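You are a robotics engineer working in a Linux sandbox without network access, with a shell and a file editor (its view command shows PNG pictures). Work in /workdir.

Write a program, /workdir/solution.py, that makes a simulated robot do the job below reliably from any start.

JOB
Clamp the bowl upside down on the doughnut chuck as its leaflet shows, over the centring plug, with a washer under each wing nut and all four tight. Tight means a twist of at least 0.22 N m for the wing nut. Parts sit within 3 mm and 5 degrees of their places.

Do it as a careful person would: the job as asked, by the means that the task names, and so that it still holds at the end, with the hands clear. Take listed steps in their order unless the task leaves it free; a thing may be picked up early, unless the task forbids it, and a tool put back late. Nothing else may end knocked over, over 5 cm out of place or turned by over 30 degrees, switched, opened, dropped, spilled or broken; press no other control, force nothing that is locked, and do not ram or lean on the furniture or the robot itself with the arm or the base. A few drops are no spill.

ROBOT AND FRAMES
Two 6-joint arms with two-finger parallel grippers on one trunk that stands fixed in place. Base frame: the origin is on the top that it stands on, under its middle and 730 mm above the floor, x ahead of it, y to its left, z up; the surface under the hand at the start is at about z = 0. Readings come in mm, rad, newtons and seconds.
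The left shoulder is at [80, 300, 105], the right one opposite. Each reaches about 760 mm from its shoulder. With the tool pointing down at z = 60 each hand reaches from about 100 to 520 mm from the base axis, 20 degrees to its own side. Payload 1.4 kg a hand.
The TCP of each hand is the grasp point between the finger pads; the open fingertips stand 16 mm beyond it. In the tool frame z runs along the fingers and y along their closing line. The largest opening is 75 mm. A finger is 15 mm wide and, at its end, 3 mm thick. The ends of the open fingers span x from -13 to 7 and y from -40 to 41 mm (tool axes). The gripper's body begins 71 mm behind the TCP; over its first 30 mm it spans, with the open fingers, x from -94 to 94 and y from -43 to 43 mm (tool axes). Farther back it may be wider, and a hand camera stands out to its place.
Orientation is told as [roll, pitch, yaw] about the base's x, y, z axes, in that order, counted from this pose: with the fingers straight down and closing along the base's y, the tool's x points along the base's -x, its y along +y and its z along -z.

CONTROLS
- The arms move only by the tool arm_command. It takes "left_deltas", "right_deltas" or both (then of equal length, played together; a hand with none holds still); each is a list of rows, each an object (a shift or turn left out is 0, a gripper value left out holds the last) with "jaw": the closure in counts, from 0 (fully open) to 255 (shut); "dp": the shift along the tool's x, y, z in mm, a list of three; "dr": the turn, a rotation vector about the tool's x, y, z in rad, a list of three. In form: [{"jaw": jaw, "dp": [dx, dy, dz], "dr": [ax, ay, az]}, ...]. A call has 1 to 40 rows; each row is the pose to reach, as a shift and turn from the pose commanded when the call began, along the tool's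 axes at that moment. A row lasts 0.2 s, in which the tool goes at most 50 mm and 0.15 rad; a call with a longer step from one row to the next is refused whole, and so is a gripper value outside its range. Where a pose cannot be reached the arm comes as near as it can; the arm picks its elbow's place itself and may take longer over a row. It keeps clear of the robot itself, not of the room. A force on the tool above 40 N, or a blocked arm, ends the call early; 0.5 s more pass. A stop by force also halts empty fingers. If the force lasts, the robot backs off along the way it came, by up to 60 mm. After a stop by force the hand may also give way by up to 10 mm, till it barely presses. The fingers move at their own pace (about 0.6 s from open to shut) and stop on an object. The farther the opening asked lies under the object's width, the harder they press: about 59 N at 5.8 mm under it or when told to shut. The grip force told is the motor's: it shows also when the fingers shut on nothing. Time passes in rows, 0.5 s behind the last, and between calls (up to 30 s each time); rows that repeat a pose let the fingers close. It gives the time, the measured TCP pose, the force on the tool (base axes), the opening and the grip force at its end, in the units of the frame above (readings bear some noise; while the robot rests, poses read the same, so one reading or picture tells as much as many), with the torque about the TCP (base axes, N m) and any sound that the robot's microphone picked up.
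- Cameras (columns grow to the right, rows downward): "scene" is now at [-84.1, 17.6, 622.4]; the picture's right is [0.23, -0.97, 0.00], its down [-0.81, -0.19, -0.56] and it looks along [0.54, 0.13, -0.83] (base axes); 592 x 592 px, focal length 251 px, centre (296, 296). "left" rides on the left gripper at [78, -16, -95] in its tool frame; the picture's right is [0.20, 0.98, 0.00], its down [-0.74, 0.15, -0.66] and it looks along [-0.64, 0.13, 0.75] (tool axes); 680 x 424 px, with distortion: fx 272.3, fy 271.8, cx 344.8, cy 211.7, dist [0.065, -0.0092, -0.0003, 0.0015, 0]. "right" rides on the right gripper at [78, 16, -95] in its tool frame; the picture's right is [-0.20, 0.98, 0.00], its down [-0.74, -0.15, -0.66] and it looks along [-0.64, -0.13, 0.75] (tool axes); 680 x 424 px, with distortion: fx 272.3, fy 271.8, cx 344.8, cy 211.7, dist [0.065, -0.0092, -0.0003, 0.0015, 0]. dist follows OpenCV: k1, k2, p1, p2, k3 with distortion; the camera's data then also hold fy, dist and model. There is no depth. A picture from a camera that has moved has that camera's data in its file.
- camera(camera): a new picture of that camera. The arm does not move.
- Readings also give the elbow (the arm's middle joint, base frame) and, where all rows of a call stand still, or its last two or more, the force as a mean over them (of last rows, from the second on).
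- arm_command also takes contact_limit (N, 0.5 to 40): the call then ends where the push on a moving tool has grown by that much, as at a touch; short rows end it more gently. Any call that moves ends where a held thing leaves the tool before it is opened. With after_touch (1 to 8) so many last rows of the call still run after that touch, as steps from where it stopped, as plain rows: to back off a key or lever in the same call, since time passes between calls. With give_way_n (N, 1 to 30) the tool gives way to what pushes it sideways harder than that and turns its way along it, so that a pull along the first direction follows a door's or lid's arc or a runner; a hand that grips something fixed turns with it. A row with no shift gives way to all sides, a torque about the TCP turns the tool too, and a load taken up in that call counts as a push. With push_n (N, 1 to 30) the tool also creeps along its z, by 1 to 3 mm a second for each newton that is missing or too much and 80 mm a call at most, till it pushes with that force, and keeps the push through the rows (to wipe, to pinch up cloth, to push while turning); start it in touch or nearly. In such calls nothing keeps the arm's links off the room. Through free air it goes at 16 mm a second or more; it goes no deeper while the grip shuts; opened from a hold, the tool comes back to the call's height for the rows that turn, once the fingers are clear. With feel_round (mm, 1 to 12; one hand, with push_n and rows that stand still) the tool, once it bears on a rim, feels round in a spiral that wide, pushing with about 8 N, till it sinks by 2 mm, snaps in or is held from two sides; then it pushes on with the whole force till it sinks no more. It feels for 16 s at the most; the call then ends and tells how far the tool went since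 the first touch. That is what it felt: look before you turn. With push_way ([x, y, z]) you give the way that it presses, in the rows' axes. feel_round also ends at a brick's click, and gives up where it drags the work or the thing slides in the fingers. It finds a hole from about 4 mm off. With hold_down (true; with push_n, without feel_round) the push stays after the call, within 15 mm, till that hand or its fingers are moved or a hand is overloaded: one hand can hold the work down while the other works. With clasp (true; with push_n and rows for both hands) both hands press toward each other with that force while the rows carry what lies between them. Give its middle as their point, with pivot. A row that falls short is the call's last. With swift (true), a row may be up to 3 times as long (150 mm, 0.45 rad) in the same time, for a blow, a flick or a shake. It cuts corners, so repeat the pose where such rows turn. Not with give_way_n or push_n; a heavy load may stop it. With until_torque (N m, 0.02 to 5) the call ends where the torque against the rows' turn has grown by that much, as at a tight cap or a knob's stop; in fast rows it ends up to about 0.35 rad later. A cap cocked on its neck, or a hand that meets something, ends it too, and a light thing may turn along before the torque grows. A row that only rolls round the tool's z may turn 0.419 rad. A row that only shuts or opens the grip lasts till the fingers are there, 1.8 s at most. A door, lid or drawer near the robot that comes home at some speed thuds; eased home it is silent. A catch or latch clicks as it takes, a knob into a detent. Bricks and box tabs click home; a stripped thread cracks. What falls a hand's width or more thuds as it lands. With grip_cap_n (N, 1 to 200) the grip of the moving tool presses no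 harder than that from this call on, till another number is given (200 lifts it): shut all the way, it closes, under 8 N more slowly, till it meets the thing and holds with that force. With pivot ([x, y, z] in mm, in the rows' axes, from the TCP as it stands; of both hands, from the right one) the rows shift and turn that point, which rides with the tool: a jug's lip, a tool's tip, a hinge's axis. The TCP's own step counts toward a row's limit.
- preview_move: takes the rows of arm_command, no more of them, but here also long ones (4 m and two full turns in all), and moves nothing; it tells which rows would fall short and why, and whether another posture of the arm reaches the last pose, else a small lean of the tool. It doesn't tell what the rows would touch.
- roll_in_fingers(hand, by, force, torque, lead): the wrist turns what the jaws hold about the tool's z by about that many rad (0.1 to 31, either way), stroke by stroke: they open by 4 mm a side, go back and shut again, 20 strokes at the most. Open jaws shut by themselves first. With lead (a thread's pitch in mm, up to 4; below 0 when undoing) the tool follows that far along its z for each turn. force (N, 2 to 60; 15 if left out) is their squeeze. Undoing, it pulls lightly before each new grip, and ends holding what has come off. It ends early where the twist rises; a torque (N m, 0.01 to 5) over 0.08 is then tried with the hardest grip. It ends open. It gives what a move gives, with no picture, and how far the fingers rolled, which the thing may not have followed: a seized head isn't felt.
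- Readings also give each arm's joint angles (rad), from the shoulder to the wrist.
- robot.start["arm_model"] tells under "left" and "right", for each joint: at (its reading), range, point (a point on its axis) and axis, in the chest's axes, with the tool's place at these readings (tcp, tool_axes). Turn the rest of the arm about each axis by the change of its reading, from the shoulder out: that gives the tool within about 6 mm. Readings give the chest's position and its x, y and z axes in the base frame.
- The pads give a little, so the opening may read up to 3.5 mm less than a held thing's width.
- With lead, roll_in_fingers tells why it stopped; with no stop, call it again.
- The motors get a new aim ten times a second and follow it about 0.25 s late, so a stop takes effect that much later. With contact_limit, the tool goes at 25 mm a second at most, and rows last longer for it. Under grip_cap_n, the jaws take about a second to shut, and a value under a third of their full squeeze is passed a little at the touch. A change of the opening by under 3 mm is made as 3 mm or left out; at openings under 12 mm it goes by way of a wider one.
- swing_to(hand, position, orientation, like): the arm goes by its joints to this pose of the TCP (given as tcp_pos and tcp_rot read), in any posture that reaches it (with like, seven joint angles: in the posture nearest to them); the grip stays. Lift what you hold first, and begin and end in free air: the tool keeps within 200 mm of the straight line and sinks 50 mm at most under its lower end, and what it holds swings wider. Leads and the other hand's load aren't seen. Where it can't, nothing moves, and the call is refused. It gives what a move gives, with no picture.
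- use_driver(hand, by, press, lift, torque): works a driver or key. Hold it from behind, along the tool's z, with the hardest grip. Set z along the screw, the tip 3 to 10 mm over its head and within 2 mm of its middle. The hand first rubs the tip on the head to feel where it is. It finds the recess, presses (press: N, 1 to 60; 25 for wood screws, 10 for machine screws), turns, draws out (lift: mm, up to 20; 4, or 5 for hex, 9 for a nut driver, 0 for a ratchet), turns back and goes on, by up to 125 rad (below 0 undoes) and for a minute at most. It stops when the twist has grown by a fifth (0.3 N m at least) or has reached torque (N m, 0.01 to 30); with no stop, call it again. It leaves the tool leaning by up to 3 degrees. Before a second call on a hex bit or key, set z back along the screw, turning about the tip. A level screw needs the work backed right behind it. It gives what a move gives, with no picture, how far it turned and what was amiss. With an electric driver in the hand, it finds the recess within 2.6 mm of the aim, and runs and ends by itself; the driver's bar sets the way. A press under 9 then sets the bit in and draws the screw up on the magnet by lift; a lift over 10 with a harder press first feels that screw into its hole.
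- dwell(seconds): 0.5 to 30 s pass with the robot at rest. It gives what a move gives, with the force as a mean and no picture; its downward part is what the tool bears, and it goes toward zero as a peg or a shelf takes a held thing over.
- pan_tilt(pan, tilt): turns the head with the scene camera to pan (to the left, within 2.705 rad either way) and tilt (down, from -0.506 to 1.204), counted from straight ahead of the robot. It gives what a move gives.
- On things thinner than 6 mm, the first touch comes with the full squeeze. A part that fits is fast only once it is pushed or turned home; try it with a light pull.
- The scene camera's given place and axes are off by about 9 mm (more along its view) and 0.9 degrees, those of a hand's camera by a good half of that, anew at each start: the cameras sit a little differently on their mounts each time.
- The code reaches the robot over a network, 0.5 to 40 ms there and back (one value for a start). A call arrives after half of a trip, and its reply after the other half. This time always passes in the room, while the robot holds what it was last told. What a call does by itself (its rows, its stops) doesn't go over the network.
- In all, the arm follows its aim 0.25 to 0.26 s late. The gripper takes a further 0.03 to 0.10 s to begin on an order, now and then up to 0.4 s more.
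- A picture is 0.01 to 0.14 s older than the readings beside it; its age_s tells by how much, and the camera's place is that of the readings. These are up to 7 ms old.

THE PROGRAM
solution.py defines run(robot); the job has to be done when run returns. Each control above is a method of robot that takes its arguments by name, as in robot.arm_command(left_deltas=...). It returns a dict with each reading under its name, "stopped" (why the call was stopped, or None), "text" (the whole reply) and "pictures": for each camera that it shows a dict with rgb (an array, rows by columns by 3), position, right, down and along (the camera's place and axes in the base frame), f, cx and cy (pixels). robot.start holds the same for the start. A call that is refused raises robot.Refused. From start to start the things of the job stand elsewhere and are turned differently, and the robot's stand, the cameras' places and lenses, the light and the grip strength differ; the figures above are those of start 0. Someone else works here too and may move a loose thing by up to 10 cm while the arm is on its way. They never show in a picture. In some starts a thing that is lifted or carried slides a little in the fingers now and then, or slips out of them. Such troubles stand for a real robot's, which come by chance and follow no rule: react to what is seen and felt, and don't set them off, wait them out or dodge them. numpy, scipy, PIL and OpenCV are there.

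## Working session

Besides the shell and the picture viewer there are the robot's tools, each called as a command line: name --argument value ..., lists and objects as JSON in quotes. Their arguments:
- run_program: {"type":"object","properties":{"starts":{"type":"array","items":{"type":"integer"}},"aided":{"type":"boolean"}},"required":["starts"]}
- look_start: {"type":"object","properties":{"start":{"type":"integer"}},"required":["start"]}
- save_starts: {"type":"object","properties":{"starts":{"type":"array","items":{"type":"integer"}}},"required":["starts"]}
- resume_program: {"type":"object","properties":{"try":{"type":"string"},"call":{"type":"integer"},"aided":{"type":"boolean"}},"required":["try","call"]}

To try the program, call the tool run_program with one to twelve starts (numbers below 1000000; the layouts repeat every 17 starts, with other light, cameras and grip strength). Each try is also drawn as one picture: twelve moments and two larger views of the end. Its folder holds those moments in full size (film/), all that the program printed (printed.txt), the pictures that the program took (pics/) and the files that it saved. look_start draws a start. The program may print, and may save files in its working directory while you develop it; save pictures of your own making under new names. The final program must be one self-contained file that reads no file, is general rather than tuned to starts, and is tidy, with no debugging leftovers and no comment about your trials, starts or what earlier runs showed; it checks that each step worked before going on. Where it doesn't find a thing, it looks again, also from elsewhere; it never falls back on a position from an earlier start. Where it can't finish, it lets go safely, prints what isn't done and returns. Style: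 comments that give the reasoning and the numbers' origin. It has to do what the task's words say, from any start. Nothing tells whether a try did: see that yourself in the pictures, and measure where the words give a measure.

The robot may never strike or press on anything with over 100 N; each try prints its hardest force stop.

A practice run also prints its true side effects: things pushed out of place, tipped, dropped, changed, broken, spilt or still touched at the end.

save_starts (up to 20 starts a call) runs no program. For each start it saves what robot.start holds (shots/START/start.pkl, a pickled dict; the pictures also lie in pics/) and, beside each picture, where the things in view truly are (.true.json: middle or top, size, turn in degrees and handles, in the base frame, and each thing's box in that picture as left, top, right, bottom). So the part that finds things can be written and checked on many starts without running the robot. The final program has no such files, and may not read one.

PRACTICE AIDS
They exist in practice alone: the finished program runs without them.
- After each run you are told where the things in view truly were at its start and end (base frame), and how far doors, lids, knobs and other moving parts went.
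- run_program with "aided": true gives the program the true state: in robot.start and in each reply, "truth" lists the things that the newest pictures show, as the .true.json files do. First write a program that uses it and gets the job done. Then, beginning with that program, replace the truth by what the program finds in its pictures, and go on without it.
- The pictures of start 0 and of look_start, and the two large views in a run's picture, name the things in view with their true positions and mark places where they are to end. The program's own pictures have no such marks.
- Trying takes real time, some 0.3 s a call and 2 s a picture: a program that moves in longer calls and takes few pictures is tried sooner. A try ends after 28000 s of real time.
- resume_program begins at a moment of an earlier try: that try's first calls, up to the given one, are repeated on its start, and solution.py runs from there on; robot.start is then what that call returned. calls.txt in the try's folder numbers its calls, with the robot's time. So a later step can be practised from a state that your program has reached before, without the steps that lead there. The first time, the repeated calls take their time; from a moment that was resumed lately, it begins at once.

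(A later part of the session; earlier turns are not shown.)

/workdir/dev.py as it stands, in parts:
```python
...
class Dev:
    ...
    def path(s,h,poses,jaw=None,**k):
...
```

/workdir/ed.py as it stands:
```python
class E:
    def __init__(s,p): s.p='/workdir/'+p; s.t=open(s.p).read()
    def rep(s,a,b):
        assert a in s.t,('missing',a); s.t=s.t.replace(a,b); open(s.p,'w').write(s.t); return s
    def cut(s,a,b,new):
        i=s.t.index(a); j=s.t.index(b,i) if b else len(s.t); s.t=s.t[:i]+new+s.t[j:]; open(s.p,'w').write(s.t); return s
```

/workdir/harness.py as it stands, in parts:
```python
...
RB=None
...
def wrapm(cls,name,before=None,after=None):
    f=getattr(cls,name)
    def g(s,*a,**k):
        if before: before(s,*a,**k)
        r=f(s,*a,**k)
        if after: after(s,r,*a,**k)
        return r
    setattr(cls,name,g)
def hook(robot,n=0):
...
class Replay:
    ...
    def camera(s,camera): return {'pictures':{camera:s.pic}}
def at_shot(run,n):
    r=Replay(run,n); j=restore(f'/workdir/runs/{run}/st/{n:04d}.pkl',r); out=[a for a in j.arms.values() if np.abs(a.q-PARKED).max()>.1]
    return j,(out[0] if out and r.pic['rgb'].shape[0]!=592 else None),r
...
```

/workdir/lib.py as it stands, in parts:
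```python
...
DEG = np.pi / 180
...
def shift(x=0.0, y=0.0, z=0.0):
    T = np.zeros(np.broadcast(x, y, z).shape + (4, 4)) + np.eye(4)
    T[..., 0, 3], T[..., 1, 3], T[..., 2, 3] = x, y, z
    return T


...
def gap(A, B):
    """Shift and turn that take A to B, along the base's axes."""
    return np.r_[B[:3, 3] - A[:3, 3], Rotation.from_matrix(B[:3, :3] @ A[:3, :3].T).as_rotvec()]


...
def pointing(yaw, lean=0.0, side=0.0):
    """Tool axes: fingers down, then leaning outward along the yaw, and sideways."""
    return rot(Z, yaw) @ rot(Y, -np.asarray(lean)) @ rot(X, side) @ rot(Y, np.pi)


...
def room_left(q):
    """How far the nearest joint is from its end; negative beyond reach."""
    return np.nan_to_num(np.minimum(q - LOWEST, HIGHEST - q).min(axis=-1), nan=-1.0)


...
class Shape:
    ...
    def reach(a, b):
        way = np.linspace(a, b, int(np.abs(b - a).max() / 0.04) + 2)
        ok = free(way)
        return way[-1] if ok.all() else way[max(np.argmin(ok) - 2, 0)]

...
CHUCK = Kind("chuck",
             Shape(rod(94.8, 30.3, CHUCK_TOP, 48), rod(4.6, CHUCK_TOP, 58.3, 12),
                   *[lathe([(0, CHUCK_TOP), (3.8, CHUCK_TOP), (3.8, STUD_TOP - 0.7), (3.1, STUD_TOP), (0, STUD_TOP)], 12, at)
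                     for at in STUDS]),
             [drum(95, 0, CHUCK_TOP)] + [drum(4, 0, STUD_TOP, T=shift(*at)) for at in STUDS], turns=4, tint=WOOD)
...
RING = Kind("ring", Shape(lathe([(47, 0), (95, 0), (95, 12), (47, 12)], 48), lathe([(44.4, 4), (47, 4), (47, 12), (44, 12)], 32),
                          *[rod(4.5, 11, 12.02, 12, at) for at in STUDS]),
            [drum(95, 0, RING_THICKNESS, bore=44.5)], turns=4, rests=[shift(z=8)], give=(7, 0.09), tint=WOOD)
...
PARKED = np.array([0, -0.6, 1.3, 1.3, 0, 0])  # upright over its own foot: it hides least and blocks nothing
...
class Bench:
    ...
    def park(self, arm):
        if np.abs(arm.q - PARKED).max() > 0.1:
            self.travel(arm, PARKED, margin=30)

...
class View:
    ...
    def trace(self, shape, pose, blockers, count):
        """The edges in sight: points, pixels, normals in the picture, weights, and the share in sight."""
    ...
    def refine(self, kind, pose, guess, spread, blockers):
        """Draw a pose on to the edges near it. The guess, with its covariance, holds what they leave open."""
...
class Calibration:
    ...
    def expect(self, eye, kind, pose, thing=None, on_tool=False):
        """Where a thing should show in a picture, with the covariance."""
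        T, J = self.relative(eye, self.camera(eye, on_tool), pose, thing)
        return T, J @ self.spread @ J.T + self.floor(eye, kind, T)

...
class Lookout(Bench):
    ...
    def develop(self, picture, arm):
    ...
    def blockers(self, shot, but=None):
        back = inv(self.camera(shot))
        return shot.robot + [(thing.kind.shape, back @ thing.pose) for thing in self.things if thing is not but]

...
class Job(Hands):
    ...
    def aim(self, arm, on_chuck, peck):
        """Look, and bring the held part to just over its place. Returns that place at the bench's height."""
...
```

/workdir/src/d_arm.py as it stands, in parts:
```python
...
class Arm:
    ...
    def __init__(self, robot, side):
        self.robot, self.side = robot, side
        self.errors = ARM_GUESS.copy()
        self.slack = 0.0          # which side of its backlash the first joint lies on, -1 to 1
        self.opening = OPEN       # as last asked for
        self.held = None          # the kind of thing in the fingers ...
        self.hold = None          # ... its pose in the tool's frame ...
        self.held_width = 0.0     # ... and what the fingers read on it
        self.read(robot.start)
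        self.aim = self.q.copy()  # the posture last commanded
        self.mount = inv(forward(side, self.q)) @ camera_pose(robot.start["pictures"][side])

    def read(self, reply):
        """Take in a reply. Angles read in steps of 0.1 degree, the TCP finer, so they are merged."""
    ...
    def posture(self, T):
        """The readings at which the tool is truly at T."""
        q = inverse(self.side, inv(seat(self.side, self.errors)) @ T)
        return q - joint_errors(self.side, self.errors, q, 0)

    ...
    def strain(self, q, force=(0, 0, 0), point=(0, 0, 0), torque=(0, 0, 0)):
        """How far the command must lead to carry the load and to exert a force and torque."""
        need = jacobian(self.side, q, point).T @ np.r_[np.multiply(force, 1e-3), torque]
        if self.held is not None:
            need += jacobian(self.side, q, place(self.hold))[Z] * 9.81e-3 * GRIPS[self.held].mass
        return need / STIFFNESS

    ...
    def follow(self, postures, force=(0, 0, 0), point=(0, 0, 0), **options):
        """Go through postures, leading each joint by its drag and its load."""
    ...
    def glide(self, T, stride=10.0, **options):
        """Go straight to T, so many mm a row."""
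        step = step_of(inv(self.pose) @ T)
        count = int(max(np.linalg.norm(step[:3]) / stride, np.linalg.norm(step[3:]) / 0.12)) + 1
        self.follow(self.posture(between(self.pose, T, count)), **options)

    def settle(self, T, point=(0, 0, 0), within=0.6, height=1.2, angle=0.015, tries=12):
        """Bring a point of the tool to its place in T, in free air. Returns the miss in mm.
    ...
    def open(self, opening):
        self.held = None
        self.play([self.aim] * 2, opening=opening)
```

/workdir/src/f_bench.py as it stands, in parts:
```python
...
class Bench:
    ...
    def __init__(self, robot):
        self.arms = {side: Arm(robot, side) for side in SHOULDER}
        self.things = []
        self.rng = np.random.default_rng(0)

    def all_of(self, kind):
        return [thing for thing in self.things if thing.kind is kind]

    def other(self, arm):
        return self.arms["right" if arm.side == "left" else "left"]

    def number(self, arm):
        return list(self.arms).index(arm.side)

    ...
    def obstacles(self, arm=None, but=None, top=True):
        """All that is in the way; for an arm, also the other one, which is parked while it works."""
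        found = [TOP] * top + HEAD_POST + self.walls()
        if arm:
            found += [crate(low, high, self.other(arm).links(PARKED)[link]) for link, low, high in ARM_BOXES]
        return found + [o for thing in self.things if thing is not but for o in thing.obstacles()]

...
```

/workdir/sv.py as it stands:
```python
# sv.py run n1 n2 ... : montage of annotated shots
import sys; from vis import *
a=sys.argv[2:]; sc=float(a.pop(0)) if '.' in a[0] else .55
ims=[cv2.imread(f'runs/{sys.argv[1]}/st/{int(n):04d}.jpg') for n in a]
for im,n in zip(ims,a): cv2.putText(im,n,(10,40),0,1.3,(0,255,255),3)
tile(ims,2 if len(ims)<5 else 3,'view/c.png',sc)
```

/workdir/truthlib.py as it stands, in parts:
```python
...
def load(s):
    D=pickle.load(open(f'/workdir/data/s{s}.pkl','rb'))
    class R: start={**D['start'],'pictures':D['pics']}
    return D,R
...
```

run_program --starts '[18,20]' --aided true

```text
start 18: the program ran to its end; ended at 537 s after 262 calls; force stops 0; side effects: none; picture: runs/027_start18/film.png
truly, at the start (base frame, mm): centring plug middle [123.0, -471.0, 13.0], turned 173.0 degrees; turned bowl middle [340.0, -511.0, 28.0], turned -156.0 degrees; plywood clamp ring middle [500.0, 144.0, 21.0], turned -91.0 degrees; steel washer middle [272.0, 286.0, 19.0], turned -115.0 degrees; steel washer middle [248.0, 236.0, 19.0], turned -115.0 degrees; steel washer middle [224.0, 185.0, 19.0], turned -115.0 degrees; steel washer middle [200.0, 134.0, 19.0], turned -115.0 degrees; wing nut middle [121.0, 121.0, 6.0], turned -104.0 degrees; wing nut middle [262.0, -11.0, 6.0], turned -82.0 degrees; wing nut middle [498.0, -33.0, 6.0], turned -71.0 degrees; wing nut middle [382.0, -132.0, 6.0], turned 132.0 degrees;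 ring rest middle [493.0, 198.0, 8.0], turned -96.0 degrees; long peg board middle [257.0, 200.0, 11.0], turned -115.0 degrees; chuck leaflet middle [584.0, -410.0, 133.0], turned -90.0 degrees
truly, at the end (base frame, mm): turned bowl middle [305.0, -286.0, 76.0], turned -111.0 degrees; plywood clamp ring middle [304.0, -285.0, 86.0], turned -90.0 degrees; steel washer middle [361.0, -228.0, 93.0], turned 165.0 degrees; steel washer middle [361.0, -341.0, 94.0], turned 180.0 degrees; steel washer middle [248.0, -341.0, 93.0], turned 150.0 degrees; steel washer middle [249.0, -229.0, 93.0], turned 60.0 degrees; wing nut middle [121.0, 121.0, 6.0], turned -104.0 degrees; wing nut middle [262.0, -11.0, 6.0], turned -82.0 degrees; wing nut middle [498.0, -33.0, 6.0], turned -71.0 degrees; wing nut middle [382.0, -132.0, 6.0], turned 132.0 degrees; chuck leaflet middle [584.0, -410.0, 133.0], turned -90.0 degrees; long peg board middle [258.0, 199.0, 11.0], turned -115.0 degrees
55 MARK stock robot 173s
62 lose plug [ 124.78 -472.2    12.62]
62 lose plug [ 124.78 -472.2    12.62]
62 SETBACK the plug is not where it was
112 seated plug [ 0.06 -0.38 47.29] tilt 0.4 (array([ 0.95, -0.57, -1.44]), 0)
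112 MARK plug robot 306s
128 seated bowl [-0.45  0.09 48.  ] tilt 0.3 (array([ 0.4 ,  0.19, -0.23]), 0)
128 MARK bowl robot 336s
150 seated ring [ 0.64  0.29 79.94] tilt 0.7 (array([ 1.26,  0.18, -0.31]), 1)
150 MARK ring robot 368s
175 seated washer [56.44 56.57 90.37] tilt 0.7 (array([-0.12,  0.13, -0.91]), 1)
202 seated washer [-56.47  57.04  91.9 ] tilt 0.6 (array([ 0.65, -0.71, -0.36]), 1)
225 seated washer [-56.4  -56.43  93.1 ] tilt 1.0 (array([ 1.09, -0.4 , -0.26]), 1)
262 seated washer [ 57.14 -56.58  92.32] tilt 1.0 (array([ 1.05,  0.06, -0.03]), 1)
262 MARK washers robot 537s

start 20: the program ran to its end; ended at 705 s after 507 calls; force stops 0; side effects: none; picture: runs/027_start20/film.png
truly, at the start (base frame, mm): centring plug middle [198.0, -36.0, 13.0], turned -139.0 degrees; turned bowl middle [306.0, -425.0, 28.0], turned -10.0 degrees; plywood clamp ring middle [603.0, 261.0, 17.0], turned -151.0 degrees; steel washer middle [314.0, 321.0, 19.0], turned -95.0 degrees; steel washer middle [310.0, 265.0, 19.0], turned -95.0 degrees; steel washer middle [305.0, 210.0, 19.0], turned -95.0 degrees; steel washer middle [300.0, 154.0, 19.0], turned -95.0 degrees; wing nut middle [217.0, 177.0, 6.0], turned 155.0 degrees; wing nut middle [503.0, 81.0, 6.0], turned -175.0 degrees; wing nut middle [356.0, 335.0, 14.0], turned 65.0 degrees; wing nut middle [394.0, 245.0, 10.0], turned -97.0 degrees; long peg board middle [331.0, 235.0, 11.0], turned -95.0 degrees; chuck leaflet middle [608.0, -266.0, 133.0], turned -91.0 degrees; ring rest middle [584.0, 328.0, 8.0], turned -121.0 degrees; turned spindle middle [413.0, -700.0, 21.0], turned -90.0 degrees; acorn finial middle [267.0, -686.0, 13.0], turned -90.0 degrees
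truly, at the end (base frame, mm): turned bowl middle [356.0, -135.0, 76.0], turned 50.0 degrees; plywood clamp ring middle [356.0, -135.0, 86.0], turned -180.0 degrees; steel washer middle [299.0, -79.0, 93.0], turned -137.0 degrees; steel washer middle [412.0, -192.0, 93.0], turned -134.0 degrees; steel washer middle [299.0, -192.0, 92.0], turned -135.0 degrees; steel washer middle [412.0, -79.0, 94.0], turned -33.0 degrees; wing nut middle [217.0, 177.0, 6.0], turned 155.0 degrees; wing nut middle [503.0, 81.0, 6.0], turned -175.0 degrees; wing nut middle [353.0, 330.0, 14.0], turned 66.0 degrees; wing nut middle [394.0, 245.0, 10.0], turned -97.0 degrees; chuck leaflet middle [608.0, -266.0, 133.0], turned -91.0 degrees; long peg board middle [330.0, 230.0, 11.0], turned -94.0 degrees
50 MARK stock robot 166s
69 seated plug [ 0.01 -0.06 46.98] tilt 0.1 (array([ 0.5 , -0.21, -2.05]), 0)
69 MARK plug robot 201s
97 seated bowl [ 0.35  0.1  47.94] tilt 0.2 (array([ 0.66, -0.02, -0.65]), 0)
97 MARK bowl robot 241s
134 seated ring [ 0.44  0.65 79.83] tilt 0.4 (array([-0.28,  0.4 , -0.78]), 0)
134 MARK ring robot 290s
146 SETBACK the right arm stopped short (stopped in row 16 (right hand): the held thing left the tool;
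155 lose washer [300.34 153.67  18.95]
183 seated washer [56.89 55.62 93.07] tilt 0.2 (array([ 0.11, -0.45,  0.57]), 180)
268 SETBACK the left arm stopped short (stopped in row 1 (left hand): the held thing left the tool; th
276 lose washer [314.62 321.22  19.21]
282 lose washer [300.28 153.83  18.92]
320 seated washer [-57.43  56.73  90.93] tilt 0.6 (array([-0.15, -0.35, -0.55]), 1)
348 seated washer [-56.73 -57.32  91.98] tilt 0.1 (array([ 0.45, -0.23,  0.42]), 1)
507 seated washer [ 57.13 -57.19  91.54] tilt 0.7 (array([ 0.34, -0.19, -0.94]), 1)
507 MARK washers robot 705s
```

```bash
cd /workdir; awk '$1>=134' runs/027_start20/log.txt | grep -v "^[0-9]* \(close look\|search\|find\)" | sed 's/\] \[0.*//; s/  */ /g' | cut -c1-135 | head -150
```

```text
134 look right leafl 0.58 ring 0.91 | miss
134 seated ring [ 0.44 0.65 79.83] tilt 0.4 (array([-0.28, 0.4 , -0.78]), 0)
134 MARK ring robot 290s
134 plan right washer [299.24 152.33 33.32] lean 18 w 22.9 -> None
136 look right peg b 0.71 washe 0.53 washe 0.78 washe 0.69 | miss washe wing 
140 settle 0.67 in 3
143 settle 0.33 in 2
144 shut 22.4 16.0 [299.62 152.45 35.83] lean 17
146 > ['heard: thud', 'stopped in row 16 (right hand): the held thing left the tool; the commanded pose is now the measured one'] [-0.0
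146 SETBACK the right arm stopped short (stopped in row 16 (right hand): the held thing left the tool;
151 look left chuck 0.59 bowl 0.62 ring 0.79 washe 0.84 wing 0.57 | miss washe washe
153 look left chuck 0.57 peg b 0.87 leafl 0.52 bowl 0.55 ring 0.76 washe 0.83 washe 0.91 wing 0.61 | miss washe washe
155 look left peg b 0.73 leafl 0.65 washe 0.57 washe 0.79 wing 0.48 | miss washe washe
155 lose washer [300.34 153.67 18.95]
157 look left peg b 0.91 | miss washe
159 look left wing 0.65 | miss washe
159 adopt washer 0.95 [461.3 12.45 0.99]
159 plan right washer [460.09 13.15 14.99] lean 12 w 22.9 -> None
162 look right wing 0.65 washe 0.91 | miss washe
164 settle 0.47 in 1
166 shut 22.7 16.3 [459.35 12.6 16.66] lean 13
169 look right bowl 0.68 ring 0.89 | miss washe
169 in hand [0.1 0.06 0.67] [ 0.49 -0.82 0.08] vs truth [-0.33 0.19 -1.57]
176 settle 0.14 in 6
177 lower to 98.5 stays -1.2 [ 0.18 -0.15 0.64 -0.02]
178 lower to 96.0 stays -0.1 [ 0.38 -0.1 0.34 -0.02]
181 look right bowl 0.67 ring 0.88 washe 0.88 | miss washe
183 look right peg b 0.68 ring 0.88 washe 0.93 | miss washe
183 seated washer [56.89 55.62 93.07] tilt 0.2 (array([ 0.11, -0.45, 0.57]), 180)
183 plan left washer [313.61 322.49 32.94] lean 12 w 22.9 -> None
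186 look left peg b 0.73 washe 0.93 washe 0.89 wing 0.69 wing 0.78 | miss
192 settle 2.35 in 5
196 settle 2.81 in 3
197 shut 22.7 17.4 [315.3 324.37 32.77] lean 11
200 look left bowl 0.71 ring 0.83 washe 0.79 | miss
200 in hand [-0.91 -0. -0.37] [-0.19 -0.07 -0.05] vs truth [ 0.13 0.57 -1.54]
213 settle 0.37 in 12
214 lower to 98.5 stays 5.1 [ 0.08 -0.98 -1.78 0.05]
216 look left bowl 0.69 ring 0.87 washe 0.79 | miss
216 in hand [-0.14 0.06 0.15] [-0.33 0.92 -0.07] vs truth [-0.07 0.98 -2.04]
229 settle 3.67 in 12
230 lower to 98.5 stays 4.8 [-0.4 -1.23 -1.57 0.05]
232 look left bowl 0.66 ring 0.85 washe 0.78 | miss
232 in hand [-0.06 0.04 -0.01] [-0.19 0.13 -0.04] vs truth [-0.84 0.59 -2.7 ]
245 settle 1.25 in 12
246 lower to 98.5 stays 4.9 [-0.09 -1.22 -2.28 0.07]
248 look left bowl 0.68 ring 0.85 washe 0.76 | miss
248 in hand [-0. 0.04 -0.07] [-0.24 0.01 -0.05] vs truth [-0.18 0.9 -2.1 ]
261 settle 2.05 in 12
262 lower to 98.5 stays 4.3 [-0.05 -1.53 -1.96 0.08]
264 look left bowl 0.70 ring 0.85 washe 0.77 | miss
264 in hand [-0.13 0.02 0.05] [-0.01 0.73 -0.01] vs truth [-0.45 0.43 -2.29]
268 > ['stopped in row 1 (left hand): the held thing left the tool; the commanded pose is now the measured one'
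268 SETBACK the left arm stopped short (stopped in row 1 (left hand): the held thing left the tool; th
272 look left washe 0.93 wing 0.64 | miss washe
274 look left peg b 0.64 washe 0.90 wing 0.63 | miss wing washe
276 look left wing 0.64 wing 0.62 | miss washe
276 lose washer [314.62 321.22 19.21]
278 look left peg b 0.80 washe 0.84 washe 0.87 wing 0.43 | miss washe
280 look left peg b 0.75 chuck 0.62 bowl 0.60 ring 0.77 leafl 0.56 washe 0.91 wing 0.63 | miss washe
282 look left peg b 0.80 washe 0.85 washe 0.88 wing 0.59 wing 0.72 | miss washe
282 lose washer [300.28 153.83 18.92]
284 look left peg b 0.73 ring 0.69 leafl 0.57 washe 0.75 washe 0.77 wing 0.77 | miss
286 look left peg b 0.77 washe 0.95 wing 0.64 wing 0.58 | miss
288 look left peg b 0.83 chuck 0.56 ring 0.77 bowl 0.68 wing 0.75 | miss
290 look left peg b 0.77 wing 0.83 | miss
292 look left peg b 0.60 chuck 0.50 ring 0.82 bowl 0.72 | miss
292 adopt washer 0.87 [299.27 -77.71 92.38]
292 plan right washer [298.48 -78.49 106.3 ] lean 10 w 22.9 -> None
295 look right peg b 0.76 ring 0.85 bowl 0.72 washe 0.59 washe 0.77 | miss
301 settle 1.32 in 5
303 shut 23.0 16.6 [295.78 -80.89 107.62] lean 9
306 look right peg b 0.72 ring 0.81 bowl 0.73 washe 0.54 | miss
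306 in hand [-0.02 0.09 0.58] [ 0.08 0.78 -0.06] vs truth [ 0.85 -0.17 0.15]
313 settle 0.29 in 6
314 lower to 98.5 stays -0.7 [ 0.02 -0.02 -1.05 -0.04]
315 lower to 96.0 stays -0.2 [ 0.07 0.06 -1.34 -0.06]
318 look right peg b 0.75 ring 0.82 bowl 0.73 washe 0.54 washe 0.71 | miss
320 look right peg b 0.76 washe 0.94 | miss
320 seated washer [-57.43 56.73 90.93] tilt 0.6 (array([-0.15, -0.35, -0.55]), 1)
320 plan right washer [301.66 209.27 32.74] lean 28 w 22.9 -> None
322 look right peg b 0.83 washe 0.91 washe 0.95 wing 0.54 wing 0.49 | miss
328 settle 1.55 in 5
332 settle 2.59 in 3
333 shut 23.0 17.2 [300.36 206.52 28.79] lean 28
336 look right peg b 0.75 ring 0.87 bowl 0.65 washe 0.74 washe 0.72 | miss
336 in hand [-0.97 0. -0.83] [ 0.16 -0.17 0.08] vs truth [-0.05 -0.3 -0.44]
341 settle 0.36 in 4
342 lower to 98.5 stays 1.0 [ 0.93 -0.14 -1.15 -0.06]
343 lower to 96.0 stays 3.0 [ 1.44 -0.11 -1.94 -0.07]
346 look right peg b 0.71 ring 0.86 bowl 0.68 washe 0.65 washe 0.75 washe 0.94 | miss
348 look right peg b 0.77 ring 0.85 washe 0.92 washe 0.91 | miss
348 seated washer [-56.73 -57.32 91.98] tilt 0.1 (array([ 0.45, -0.23, 0.42]), 1)
348 plan right washer [307.72 259.33 31.88] lean 40 w 22.9 -> None
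350 look right peg b 0.57 washe 0.70 wing 0.42 | miss wing 
356 settle 1.78 in 5
360 settle 1.83 in 3
361 shut 23.0 17.2 [305.92 257.01 26.89] lean 39
364 look right bowl 0.72 leafl 0.59 washe 0.43 | miss wing 
364 in hand [-1.89 -0.11 -1.56] [-0.03 -1.77 0.12] vs truth [ 3.97 2.17 -1.3 ]
377 settle 1.51 in 12
378 lower to 98.5 stays 5.0 [ 1.93 1.01 -3.68 -0.1 ]
380 look right bowl 0.68 leafl 0.58 | miss wing washe
380 in hand [ 0.11 -0.11 -0.18] [ 0.21 -1.03 -0.05] vs truth [ 4.27 2.51 -1.42]
390 settle 0.35 in 9
391 lower to 98.5 stays 4.9 [ 2.01 1.09 -3.91 -0.1 ]
393 look right bowl 0.70 leafl 0.60 washe 0.47 | miss wing 
393 in hand [ 0.02 0.08 -0.03] [-0.02 -0.88 -0.06] vs truth [ 4.03 1.64 -1.46]
406 settle 2.02 in 12
407 lower to 98.5 stays 4.9 [ 2.03 0.96 -3.86 -0.15]
409 look right bowl 0.70 leafl 0.59 | miss wing washe
409 in hand [ 0. 0.02 -0.18] [-0.36 -2.41 0.23] vs truth [ 3.75 2.36 -1.1 ]
417 settle 0.16 in 7
418 lower to 98.5 stays 4.5 [ 1.55 0.59 -3.44 -0.01]
420 look right bowl 0.73 ring 0.60 leafl 0.61 washe 0.45 | miss wing 
420 in hand [ 0.01 0.03 -0.08] [ 0.26 -2.63 -0.18] vs truth [ 3.91 2. -2.06]
431 settle 0.39 in 10
432 lower to 98.5 stays 4.3 [ 1.88 0.97 -3.84 -0.06]
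434 look right bowl 0.69 leafl 0.61 washe 0.45 | miss wing 
434 in hand [ 0.03 0.02 -0.21] [-0.4 -2.15 0.21] vs truth [ 3.67 1.49 -1.37]
447 settle 1.01 in 12
448 lower to 98.5 stays 4.2 [ 1.61 0.57 -3.68 -0.12]
450 look right bowl 0.64 leafl 0.61 washe 0.50 | miss wing 
450 in hand [ 0.12 0.03 -0.32] [ 0. -3.67 -0.02] vs truth [ 3.34 1.9 -1.37]
463 settle 0.87 in 12
464 lower to 98.5 stays 4.4 [ 1.53 0.36 -3.67 -0.07]
466 look right bowl 0.66 ring 0.66 leafl 0.60 washe 0.53 | miss wing 
466 in hand [ 0.14 -0.02 -0.23] [ 0.41 -0.63 -0.18] vs truth [ 2.7 1.9 -2.37]
471 settle 0.06 in 4
472 lower to 98.5 stays 4.1 [ 1.32 0.76 -3.41 -0.04]
474 look right bowl 0.65 ring 0.67 leafl 0.59 washe 0.57 | miss wing 
474 in hand [ 0.13 -0. -0.17] [ 0.29 -1.21 -0.13] vs truth [ 2.69 0.75 -1.98]
480 settle 0.15 in 5
481 lower to 98.5 stays 4.1 [ 1.3 0.45 -3.51 -0.05]
483 look right bowl 0.66 ring 0.68 leafl 0.59 washe 0.53 | miss wing 
483 in hand [ 0.11 -0.06 -0.11] [-0.12 -0.37 0.09] vs truth [ 2.42 1.56 -1.71]
490 settle 0.43 in 6
491 lower to 98.5 stays 3.4 [ 1.23 0.59 -3.04 0.03]
492 lower to 96.0 stays 5.7 [ 1.84 0.84 -4.36 0.01]
494 look right bowl 0.67 ring 0.70 leafl 0.58 washe 0.60 | miss wing 
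494 in hand [ 0.23 0.09 -0.7 ] [-0.1 -9.39 -0.03] vs truth [ 2.49 1.11 -1.35]
500 settle 0.36 in 5
501 lower to 98.5 stays 1.5 [ 0.46 -0.01 -1.68 -0.04]
502 lower to 96.0 stays 3.8 [ 0.55 0.04 -3.01 -0.04]
505 look right bowl 0.73 ring 0.74 leafl 0.59 washe 0.53 washe 0.78 | miss wing 
507 look right leafl 0.63 washe 0.95 | miss wing 
507 seated washer [ 57.13 -57.19 91.54] tilt 0.7 (array([ 0.34, -0.19, -0.94]), 1)
507 MARK washers robot 705s
```

```bash
cd /workdir; python3 sv.py 027_start20 350 364 216 494
```

```text
(no output)
```

View /workdir/view/c.png

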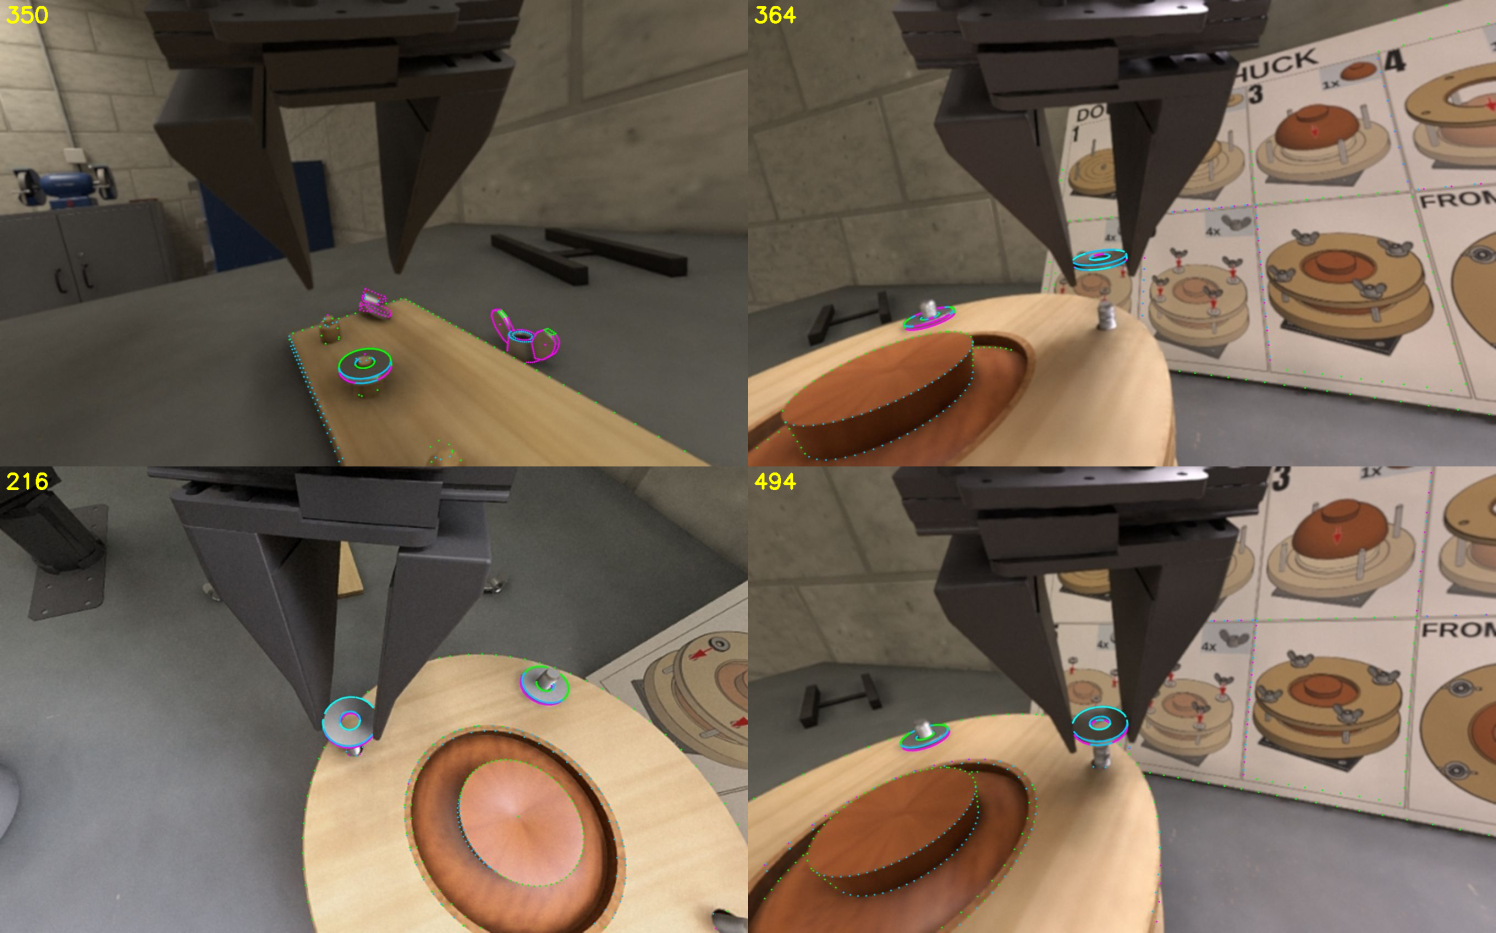

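```bash
cd /workdir; cat >> harness.py <<'EOF'
PLAYS=[]
def _pb(a,postures,*x,**k): a._b=(a.q.copy(),a.aim.copy())
def _pa(a,r,postures,*x,**k):
    if RB: pickle.dump((RB.n,a.side,*a._b,np.array(postures)[-2:],a.aim.copy(),a.q.copy(),a.strain(a.q),sys._getframe(2).f_code.co_name),open('plays.pkl','ab'))
wrapm(Arm,'play',_pb,_pa)
def plays(run):
    f=open(f'/workdir/runs/{run}/plays.pkl','rb'); out=[]
    while f.peek(1): out.append(pickle.load(f))
    return out
EOF
cat > solution.py <<'EOF'
import sys; sys.path.insert(0,'/workdir')
from harness import *
def run(robot):
    rb=hook(robot); j=Job(rb); rng=np.random.default_rng(3); res=[]
    for a in j.arms.values(): a.follow([np.r_[a.q[0],PARKED[1:]],PARKED])
    for a in j.arms.values():
        sg=1 if a.side=='left' else -1
        for i in range(14):
            while True:
                T=shift(rng.uniform(200,450),sg*rng.uniform(-150,380),rng.uniform(170,200))@pointing(rng.uniform(-2,2),rng.uniform(-10,45)*DEG)
                if room_left(a.posture(T))>.1: break
            a.follow([a.posture(shift(z=20)@T)])
            for k in range(2):
                T=shift(*rng.normal(0,2,2),0)@T; a.glide(T); n=rb.n; r=a.settle(T,(0,0,12),within=.5); res.append((r,rb.n-n))
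                a.glide(shift(z=12)@T)
        j.park(a)
    print(np.array(res).T)
EOF
```

```text
(no output)
```

run_program --starts '[20,23]' --aided true

```text
start 20: the program ran to its end; ended at 343 s after 346 calls; force stops 0; side effects: none; picture: runs/028_start20/film.png
truly, at the start (base frame, mm): centring plug middle [198.0, -36.0, 13.0], turned -139.0 degrees; turned bowl middle [306.0, -425.0, 28.0], turned -10.0 degrees; plywood clamp ring middle [603.0, 261.0, 17.0], turned -151.0 degrees; steel washer middle [314.0, 321.0, 19.0], turned -95.0 degrees; steel washer middle [310.0, 265.0, 19.0], turned -95.0 degrees; steel washer middle [305.0, 210.0, 19.0], turned -95.0 degrees; steel washer middle [300.0, 154.0, 19.0], turned -95.0 degrees; wing nut middle [217.0, 177.0, 6.0], turned 155.0 degrees; wing nut middle [503.0, 81.0, 6.0], turned -175.0 degrees; wing nut middle [356.0, 335.0, 14.0], turned 65.0 degrees; wing nut middle [394.0, 245.0, 10.0], turned -97.0 degrees; long peg board middle [331.0, 235.0, 11.0], turned -95.0 degrees; chuck leaflet middle [608.0, -266.0, 133.0], turned -91.0 degrees; ring rest middle [584.0, 328.0, 8.0], turned -121.0 degrees; turned spindle middle [413.0, -700.0, 21.0], turned -90.0 degrees; acorn finial middle [267.0, -686.0, 13.0], turned -90.0 degrees
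truly, at the end (base frame, mm): centring plug middle [198.0, -36.0, 13.0], turned -139.0 degrees; turned bowl middle [306.0, -425.0, 28.0], turned -10.0 degrees; plywood clamp ring middle [603.0, 261.0, 17.0], turned -151.0 degrees; steel washer middle [314.0, 321.0, 19.0], turned -95.0 degrees; steel washer middle [310.0, 265.0, 19.0], turned -95.0 degrees; steel washer middle [305.0, 210.0, 19.0], turned -95.0 degrees; steel washer middle [300.0, 154.0, 19.0], turned -95.0 degrees; wing nut middle [217.0, 177.0, 6.0], turned 155.0 degrees; wing nut middle [503.0, 81.0, 6.0], turned -175.0 degrees; wing nut middle [356.0, 335.0, 14.0], turned 65.0 degrees; wing nut middle [394.0, 245.0, 10.0], turned -97.0 degrees; long peg board middle [331.0, 235.0, 11.0], turned -95.0 degrees
[[ 0.17  0.31  0.36  0.26  0.24  0.18  0.32  0.45  0.14  0.32  0.25  0.31  0.4   0.21  0.34  0.32  0.43  0.19  0.26  0.18  0.36  0.37  0.13  0.42  0.24  0.31  0.39
   0.31  0.18  0.18  0.34  0.18  0.33  0.19  0.33  0.46  0.84  0.23  0.4   0.46  0.25  0.18  0.4   0.22  0.43  0.21  0.38  0.28  0.24  0.31  0.43  0.2   0.03  0.27
   0.23  0.24]
 [ 1.    0.    3.    0.    9.   12.    1.    4.    2.    1.    1.    1.    4.    3.    7.    2.    3.    3.    6.    3.    1.    2.    5.    8.    8.    0.    1.
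   1.    5.    2.    4.    2.    2.    0.   10.    2.   12.    6.    7.    2.    4.    8.    1.    1.    5.    2.    2.    2.    5.    3.    1.    3.    5.    2.
   5.    7.  ]]

start 23: the program ran to its end; ended at 366 s after 372 calls; force stops 0; side effects: none; picture: runs/028_start23/film.png
truly, at the start (base frame, mm): centring plug middle [168.0, -108.0, 13.0], turned 98.0 degrees; turned bowl middle [376.0, -304.0, 28.0], turned -112.0 degrees; plywood clamp ring middle [525.0, 439.0, 17.0], turned 57.0 degrees; steel washer middle [231.0, 366.0, 19.0], turned -91.0 degrees; steel washer middle [230.0, 310.0, 19.0], turned -91.0 degrees; steel washer middle [229.0, 254.0, 19.0], turned -91.0 degrees; steel washer middle [228.0, 198.0, 19.0], turned -91.0 degrees; wing nut middle [420.0, 125.0, 6.0], turned 105.0 degrees; wing nut middle [289.0, 348.0, 14.0], turned 122.0 degrees; wing nut middle [368.0, 135.0, 6.0], turned 128.0 degrees; wing nut middle [488.0, 103.0, 6.0], turned -134.0 degrees; ring rest middle [444.0, 407.0, 8.0], turned -113.0 degrees; long peg board middle [254.0, 281.0, 11.0], turned -91.0 degrees; chuck leaflet middle [625.0, -275.0, 133.0], turned -89.0 degrees; turned spindle middle [413.0, -700.0, 21.0], turned -90.0 degrees; acorn finial middle [267.0, -686.0, 13.0], turned -90.0 degrees
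truly, at the end (base frame, mm): centring plug middle [168.0, -108.0, 13.0], turned 98.0 degrees; turned bowl middle [376.0, -304.0, 28.0], turned -112.0 degrees; plywood clamp ring middle [525.0, 439.0, 17.0], turned 57.0 degrees; steel washer middle [231.0, 366.0, 19.0], turned -91.0 degrees; steel washer middle [230.0, 310.0, 19.0], turned -91.0 degrees; steel washer middle [229.0, 254.0, 19.0], turned -91.0 degrees; steel washer middle [228.0, 198.0, 19.0], turned -91.0 degrees; wing nut middle [420.0, 125.0, 6.0], turned 105.0 degrees; wing nut middle [289.0, 348.0, 14.0], turned 122.0 degrees; wing nut middle [368.0, 135.0, 6.0], turned 128.0 degrees; wing nut middle [488.0, 103.0, 6.0], turned -134.0 degrees; long peg board middle [254.0, 281.0, 11.0], turned -91.0 degrees
[[ 0.17  0.39  0.33  0.45  0.37  0.53  0.36  0.25  0.41  0.21  0.25  0.3   0.11  0.25  0.17  0.16  0.44  0.28  0.25  0.21  0.41  0.16  0.43  0.25  0.45  0.24  0.22
   0.29  0.18  0.18  0.24  0.26  0.16  0.3   0.41  0.28  0.47  0.46  0.31  0.37  0.31  0.23  0.27  0.41  0.12  0.2   0.11  0.41  0.13  0.14  0.43  0.29  0.5   0.33
   0.25  0.2 ]
 [ 4.    4.    2.    3.   12.   12.    3.    6.    4.    2.    4.    6.    5.    3.    5.    0.    4.    5.    3.    2.    6.    0.    2.    1.    4.    3.    0.
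   1.    1.    2.   11.    4.    3.   12.    8.    3.   10.    4.    1.    0.    6.    4.    2.    0.    3.    2.    3.    2.    3.    5.    4.    4.   12.    1.
   8.    4.  ]]
```

```bash
cd /workdir; python3 - <<'EOF'
from ed import E
E('src/d_arm.py').rep('''            if reply["stopped"] or re.search(rf"out of reach[^(]*\\b{len(part)}\\b", reply["text"]):
                self.aim = self.q.copy()
''','''            if reply["stopped"] or re.search(rf"out of reach[^(]*\\b{len(part)}\\b", reply["text"]):
                # A stop sets the command of both arms to where they are.
                for arm in (self, self.other) if reply["stopped"] else (self,):
                    arm.read(reply)
                    arm.aim = arm.q.copy()
''').rep("        self.robot, self.side = robot, side\n","        self.robot, self.side, self.other = robot, side, None\n")
E('src/f_bench.py').cut("    def other(self, arm):","    def number","").rep("self.other(arm)","arm.other").rep("        self.things = []\n","        self.arms[\"left\"].other, self.arms[\"right\"].other = self.arms[\"right\"], self.arms[\"left\"]\n        self.things = []\n")
EOF
python3 build.py; cat > t23.py <<'EOF'
from harness import *
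for n in (364,380,393,409,420,466):
    j,a,r=at_shot('027_start20',n); shot=j.develop(r.pic,a)
    for t in j.all_of(RING)+j.all_of(CHUCK):
        g,sp=j.calibration.expect(shot.eye,t.kind,t.pose,t); bl=j.blockers(shot,t); sh=shot.view.trace(t.kind.shape,g,bl,60)[-1]
        f=shot.view.refine(t.kind,g,g,sp,bl); print(n,t.kind.name,f'{sh:.2f}',np.sqrt(np.diag(sp))[:3],f and (round(f.support,2),round(f.shown,2),gap(t.pose,j.camera(shot)@f.pose)*[1,1,1,57,57,57]))
EOF
python3 t23.py
```

```text
364 ring 0.31 [0.37 0.37 0.41] (np.float64(0.73), np.float64(0.27), array([-0.63,  0.53,  0.3 ,  0.25, -0.46,  0.01]))
364 chuck 0.07 [0.41 0.49 0.49] None
380 ring 0.26 [0.38 0.36 0.4 ] (np.float64(0.68), np.float64(0.31), array([-0.66,  1.1 ,  0.54,  0.25, -0.54,  0.02]))
380 chuck 0.05 [0.41 0.47 0.48] None
393 ring 0.30 [0.37 0.36 0.4 ] (np.float64(0.71), np.float64(0.31), array([-0.62,  0.2 ,  0.33,  0.19, -0.49,  0.01]))
393 chuck 0.07 [0.41 0.47 0.47] None
409 ring 0.32 [0.37 0.36 0.39] (np.float64(0.75), np.float64(0.31), array([-0.58,  0.82,  0.5 ,  0.21, -0.57,  0.04]))
409 chuck 0.07 [0.41 0.47 0.47] None
420 ring 0.35 [0.37 0.35 0.39] (np.float64(0.79), np.float64(0.31), array([-0.58,  0.57,  0.16,  0.22, -0.5 ,  0.02]))
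420 chuck 0.05 [0.41 0.47 0.48] None
466 ring 0.38 [0.36 0.35 0.39] (np.float64(0.83), np.float64(0.35), array([-0.38,  0.32,  0.03,  0.07, -0.44,  0.03]))
466 chuck 0.07 [0.42 0.48 0.5 ] None
```

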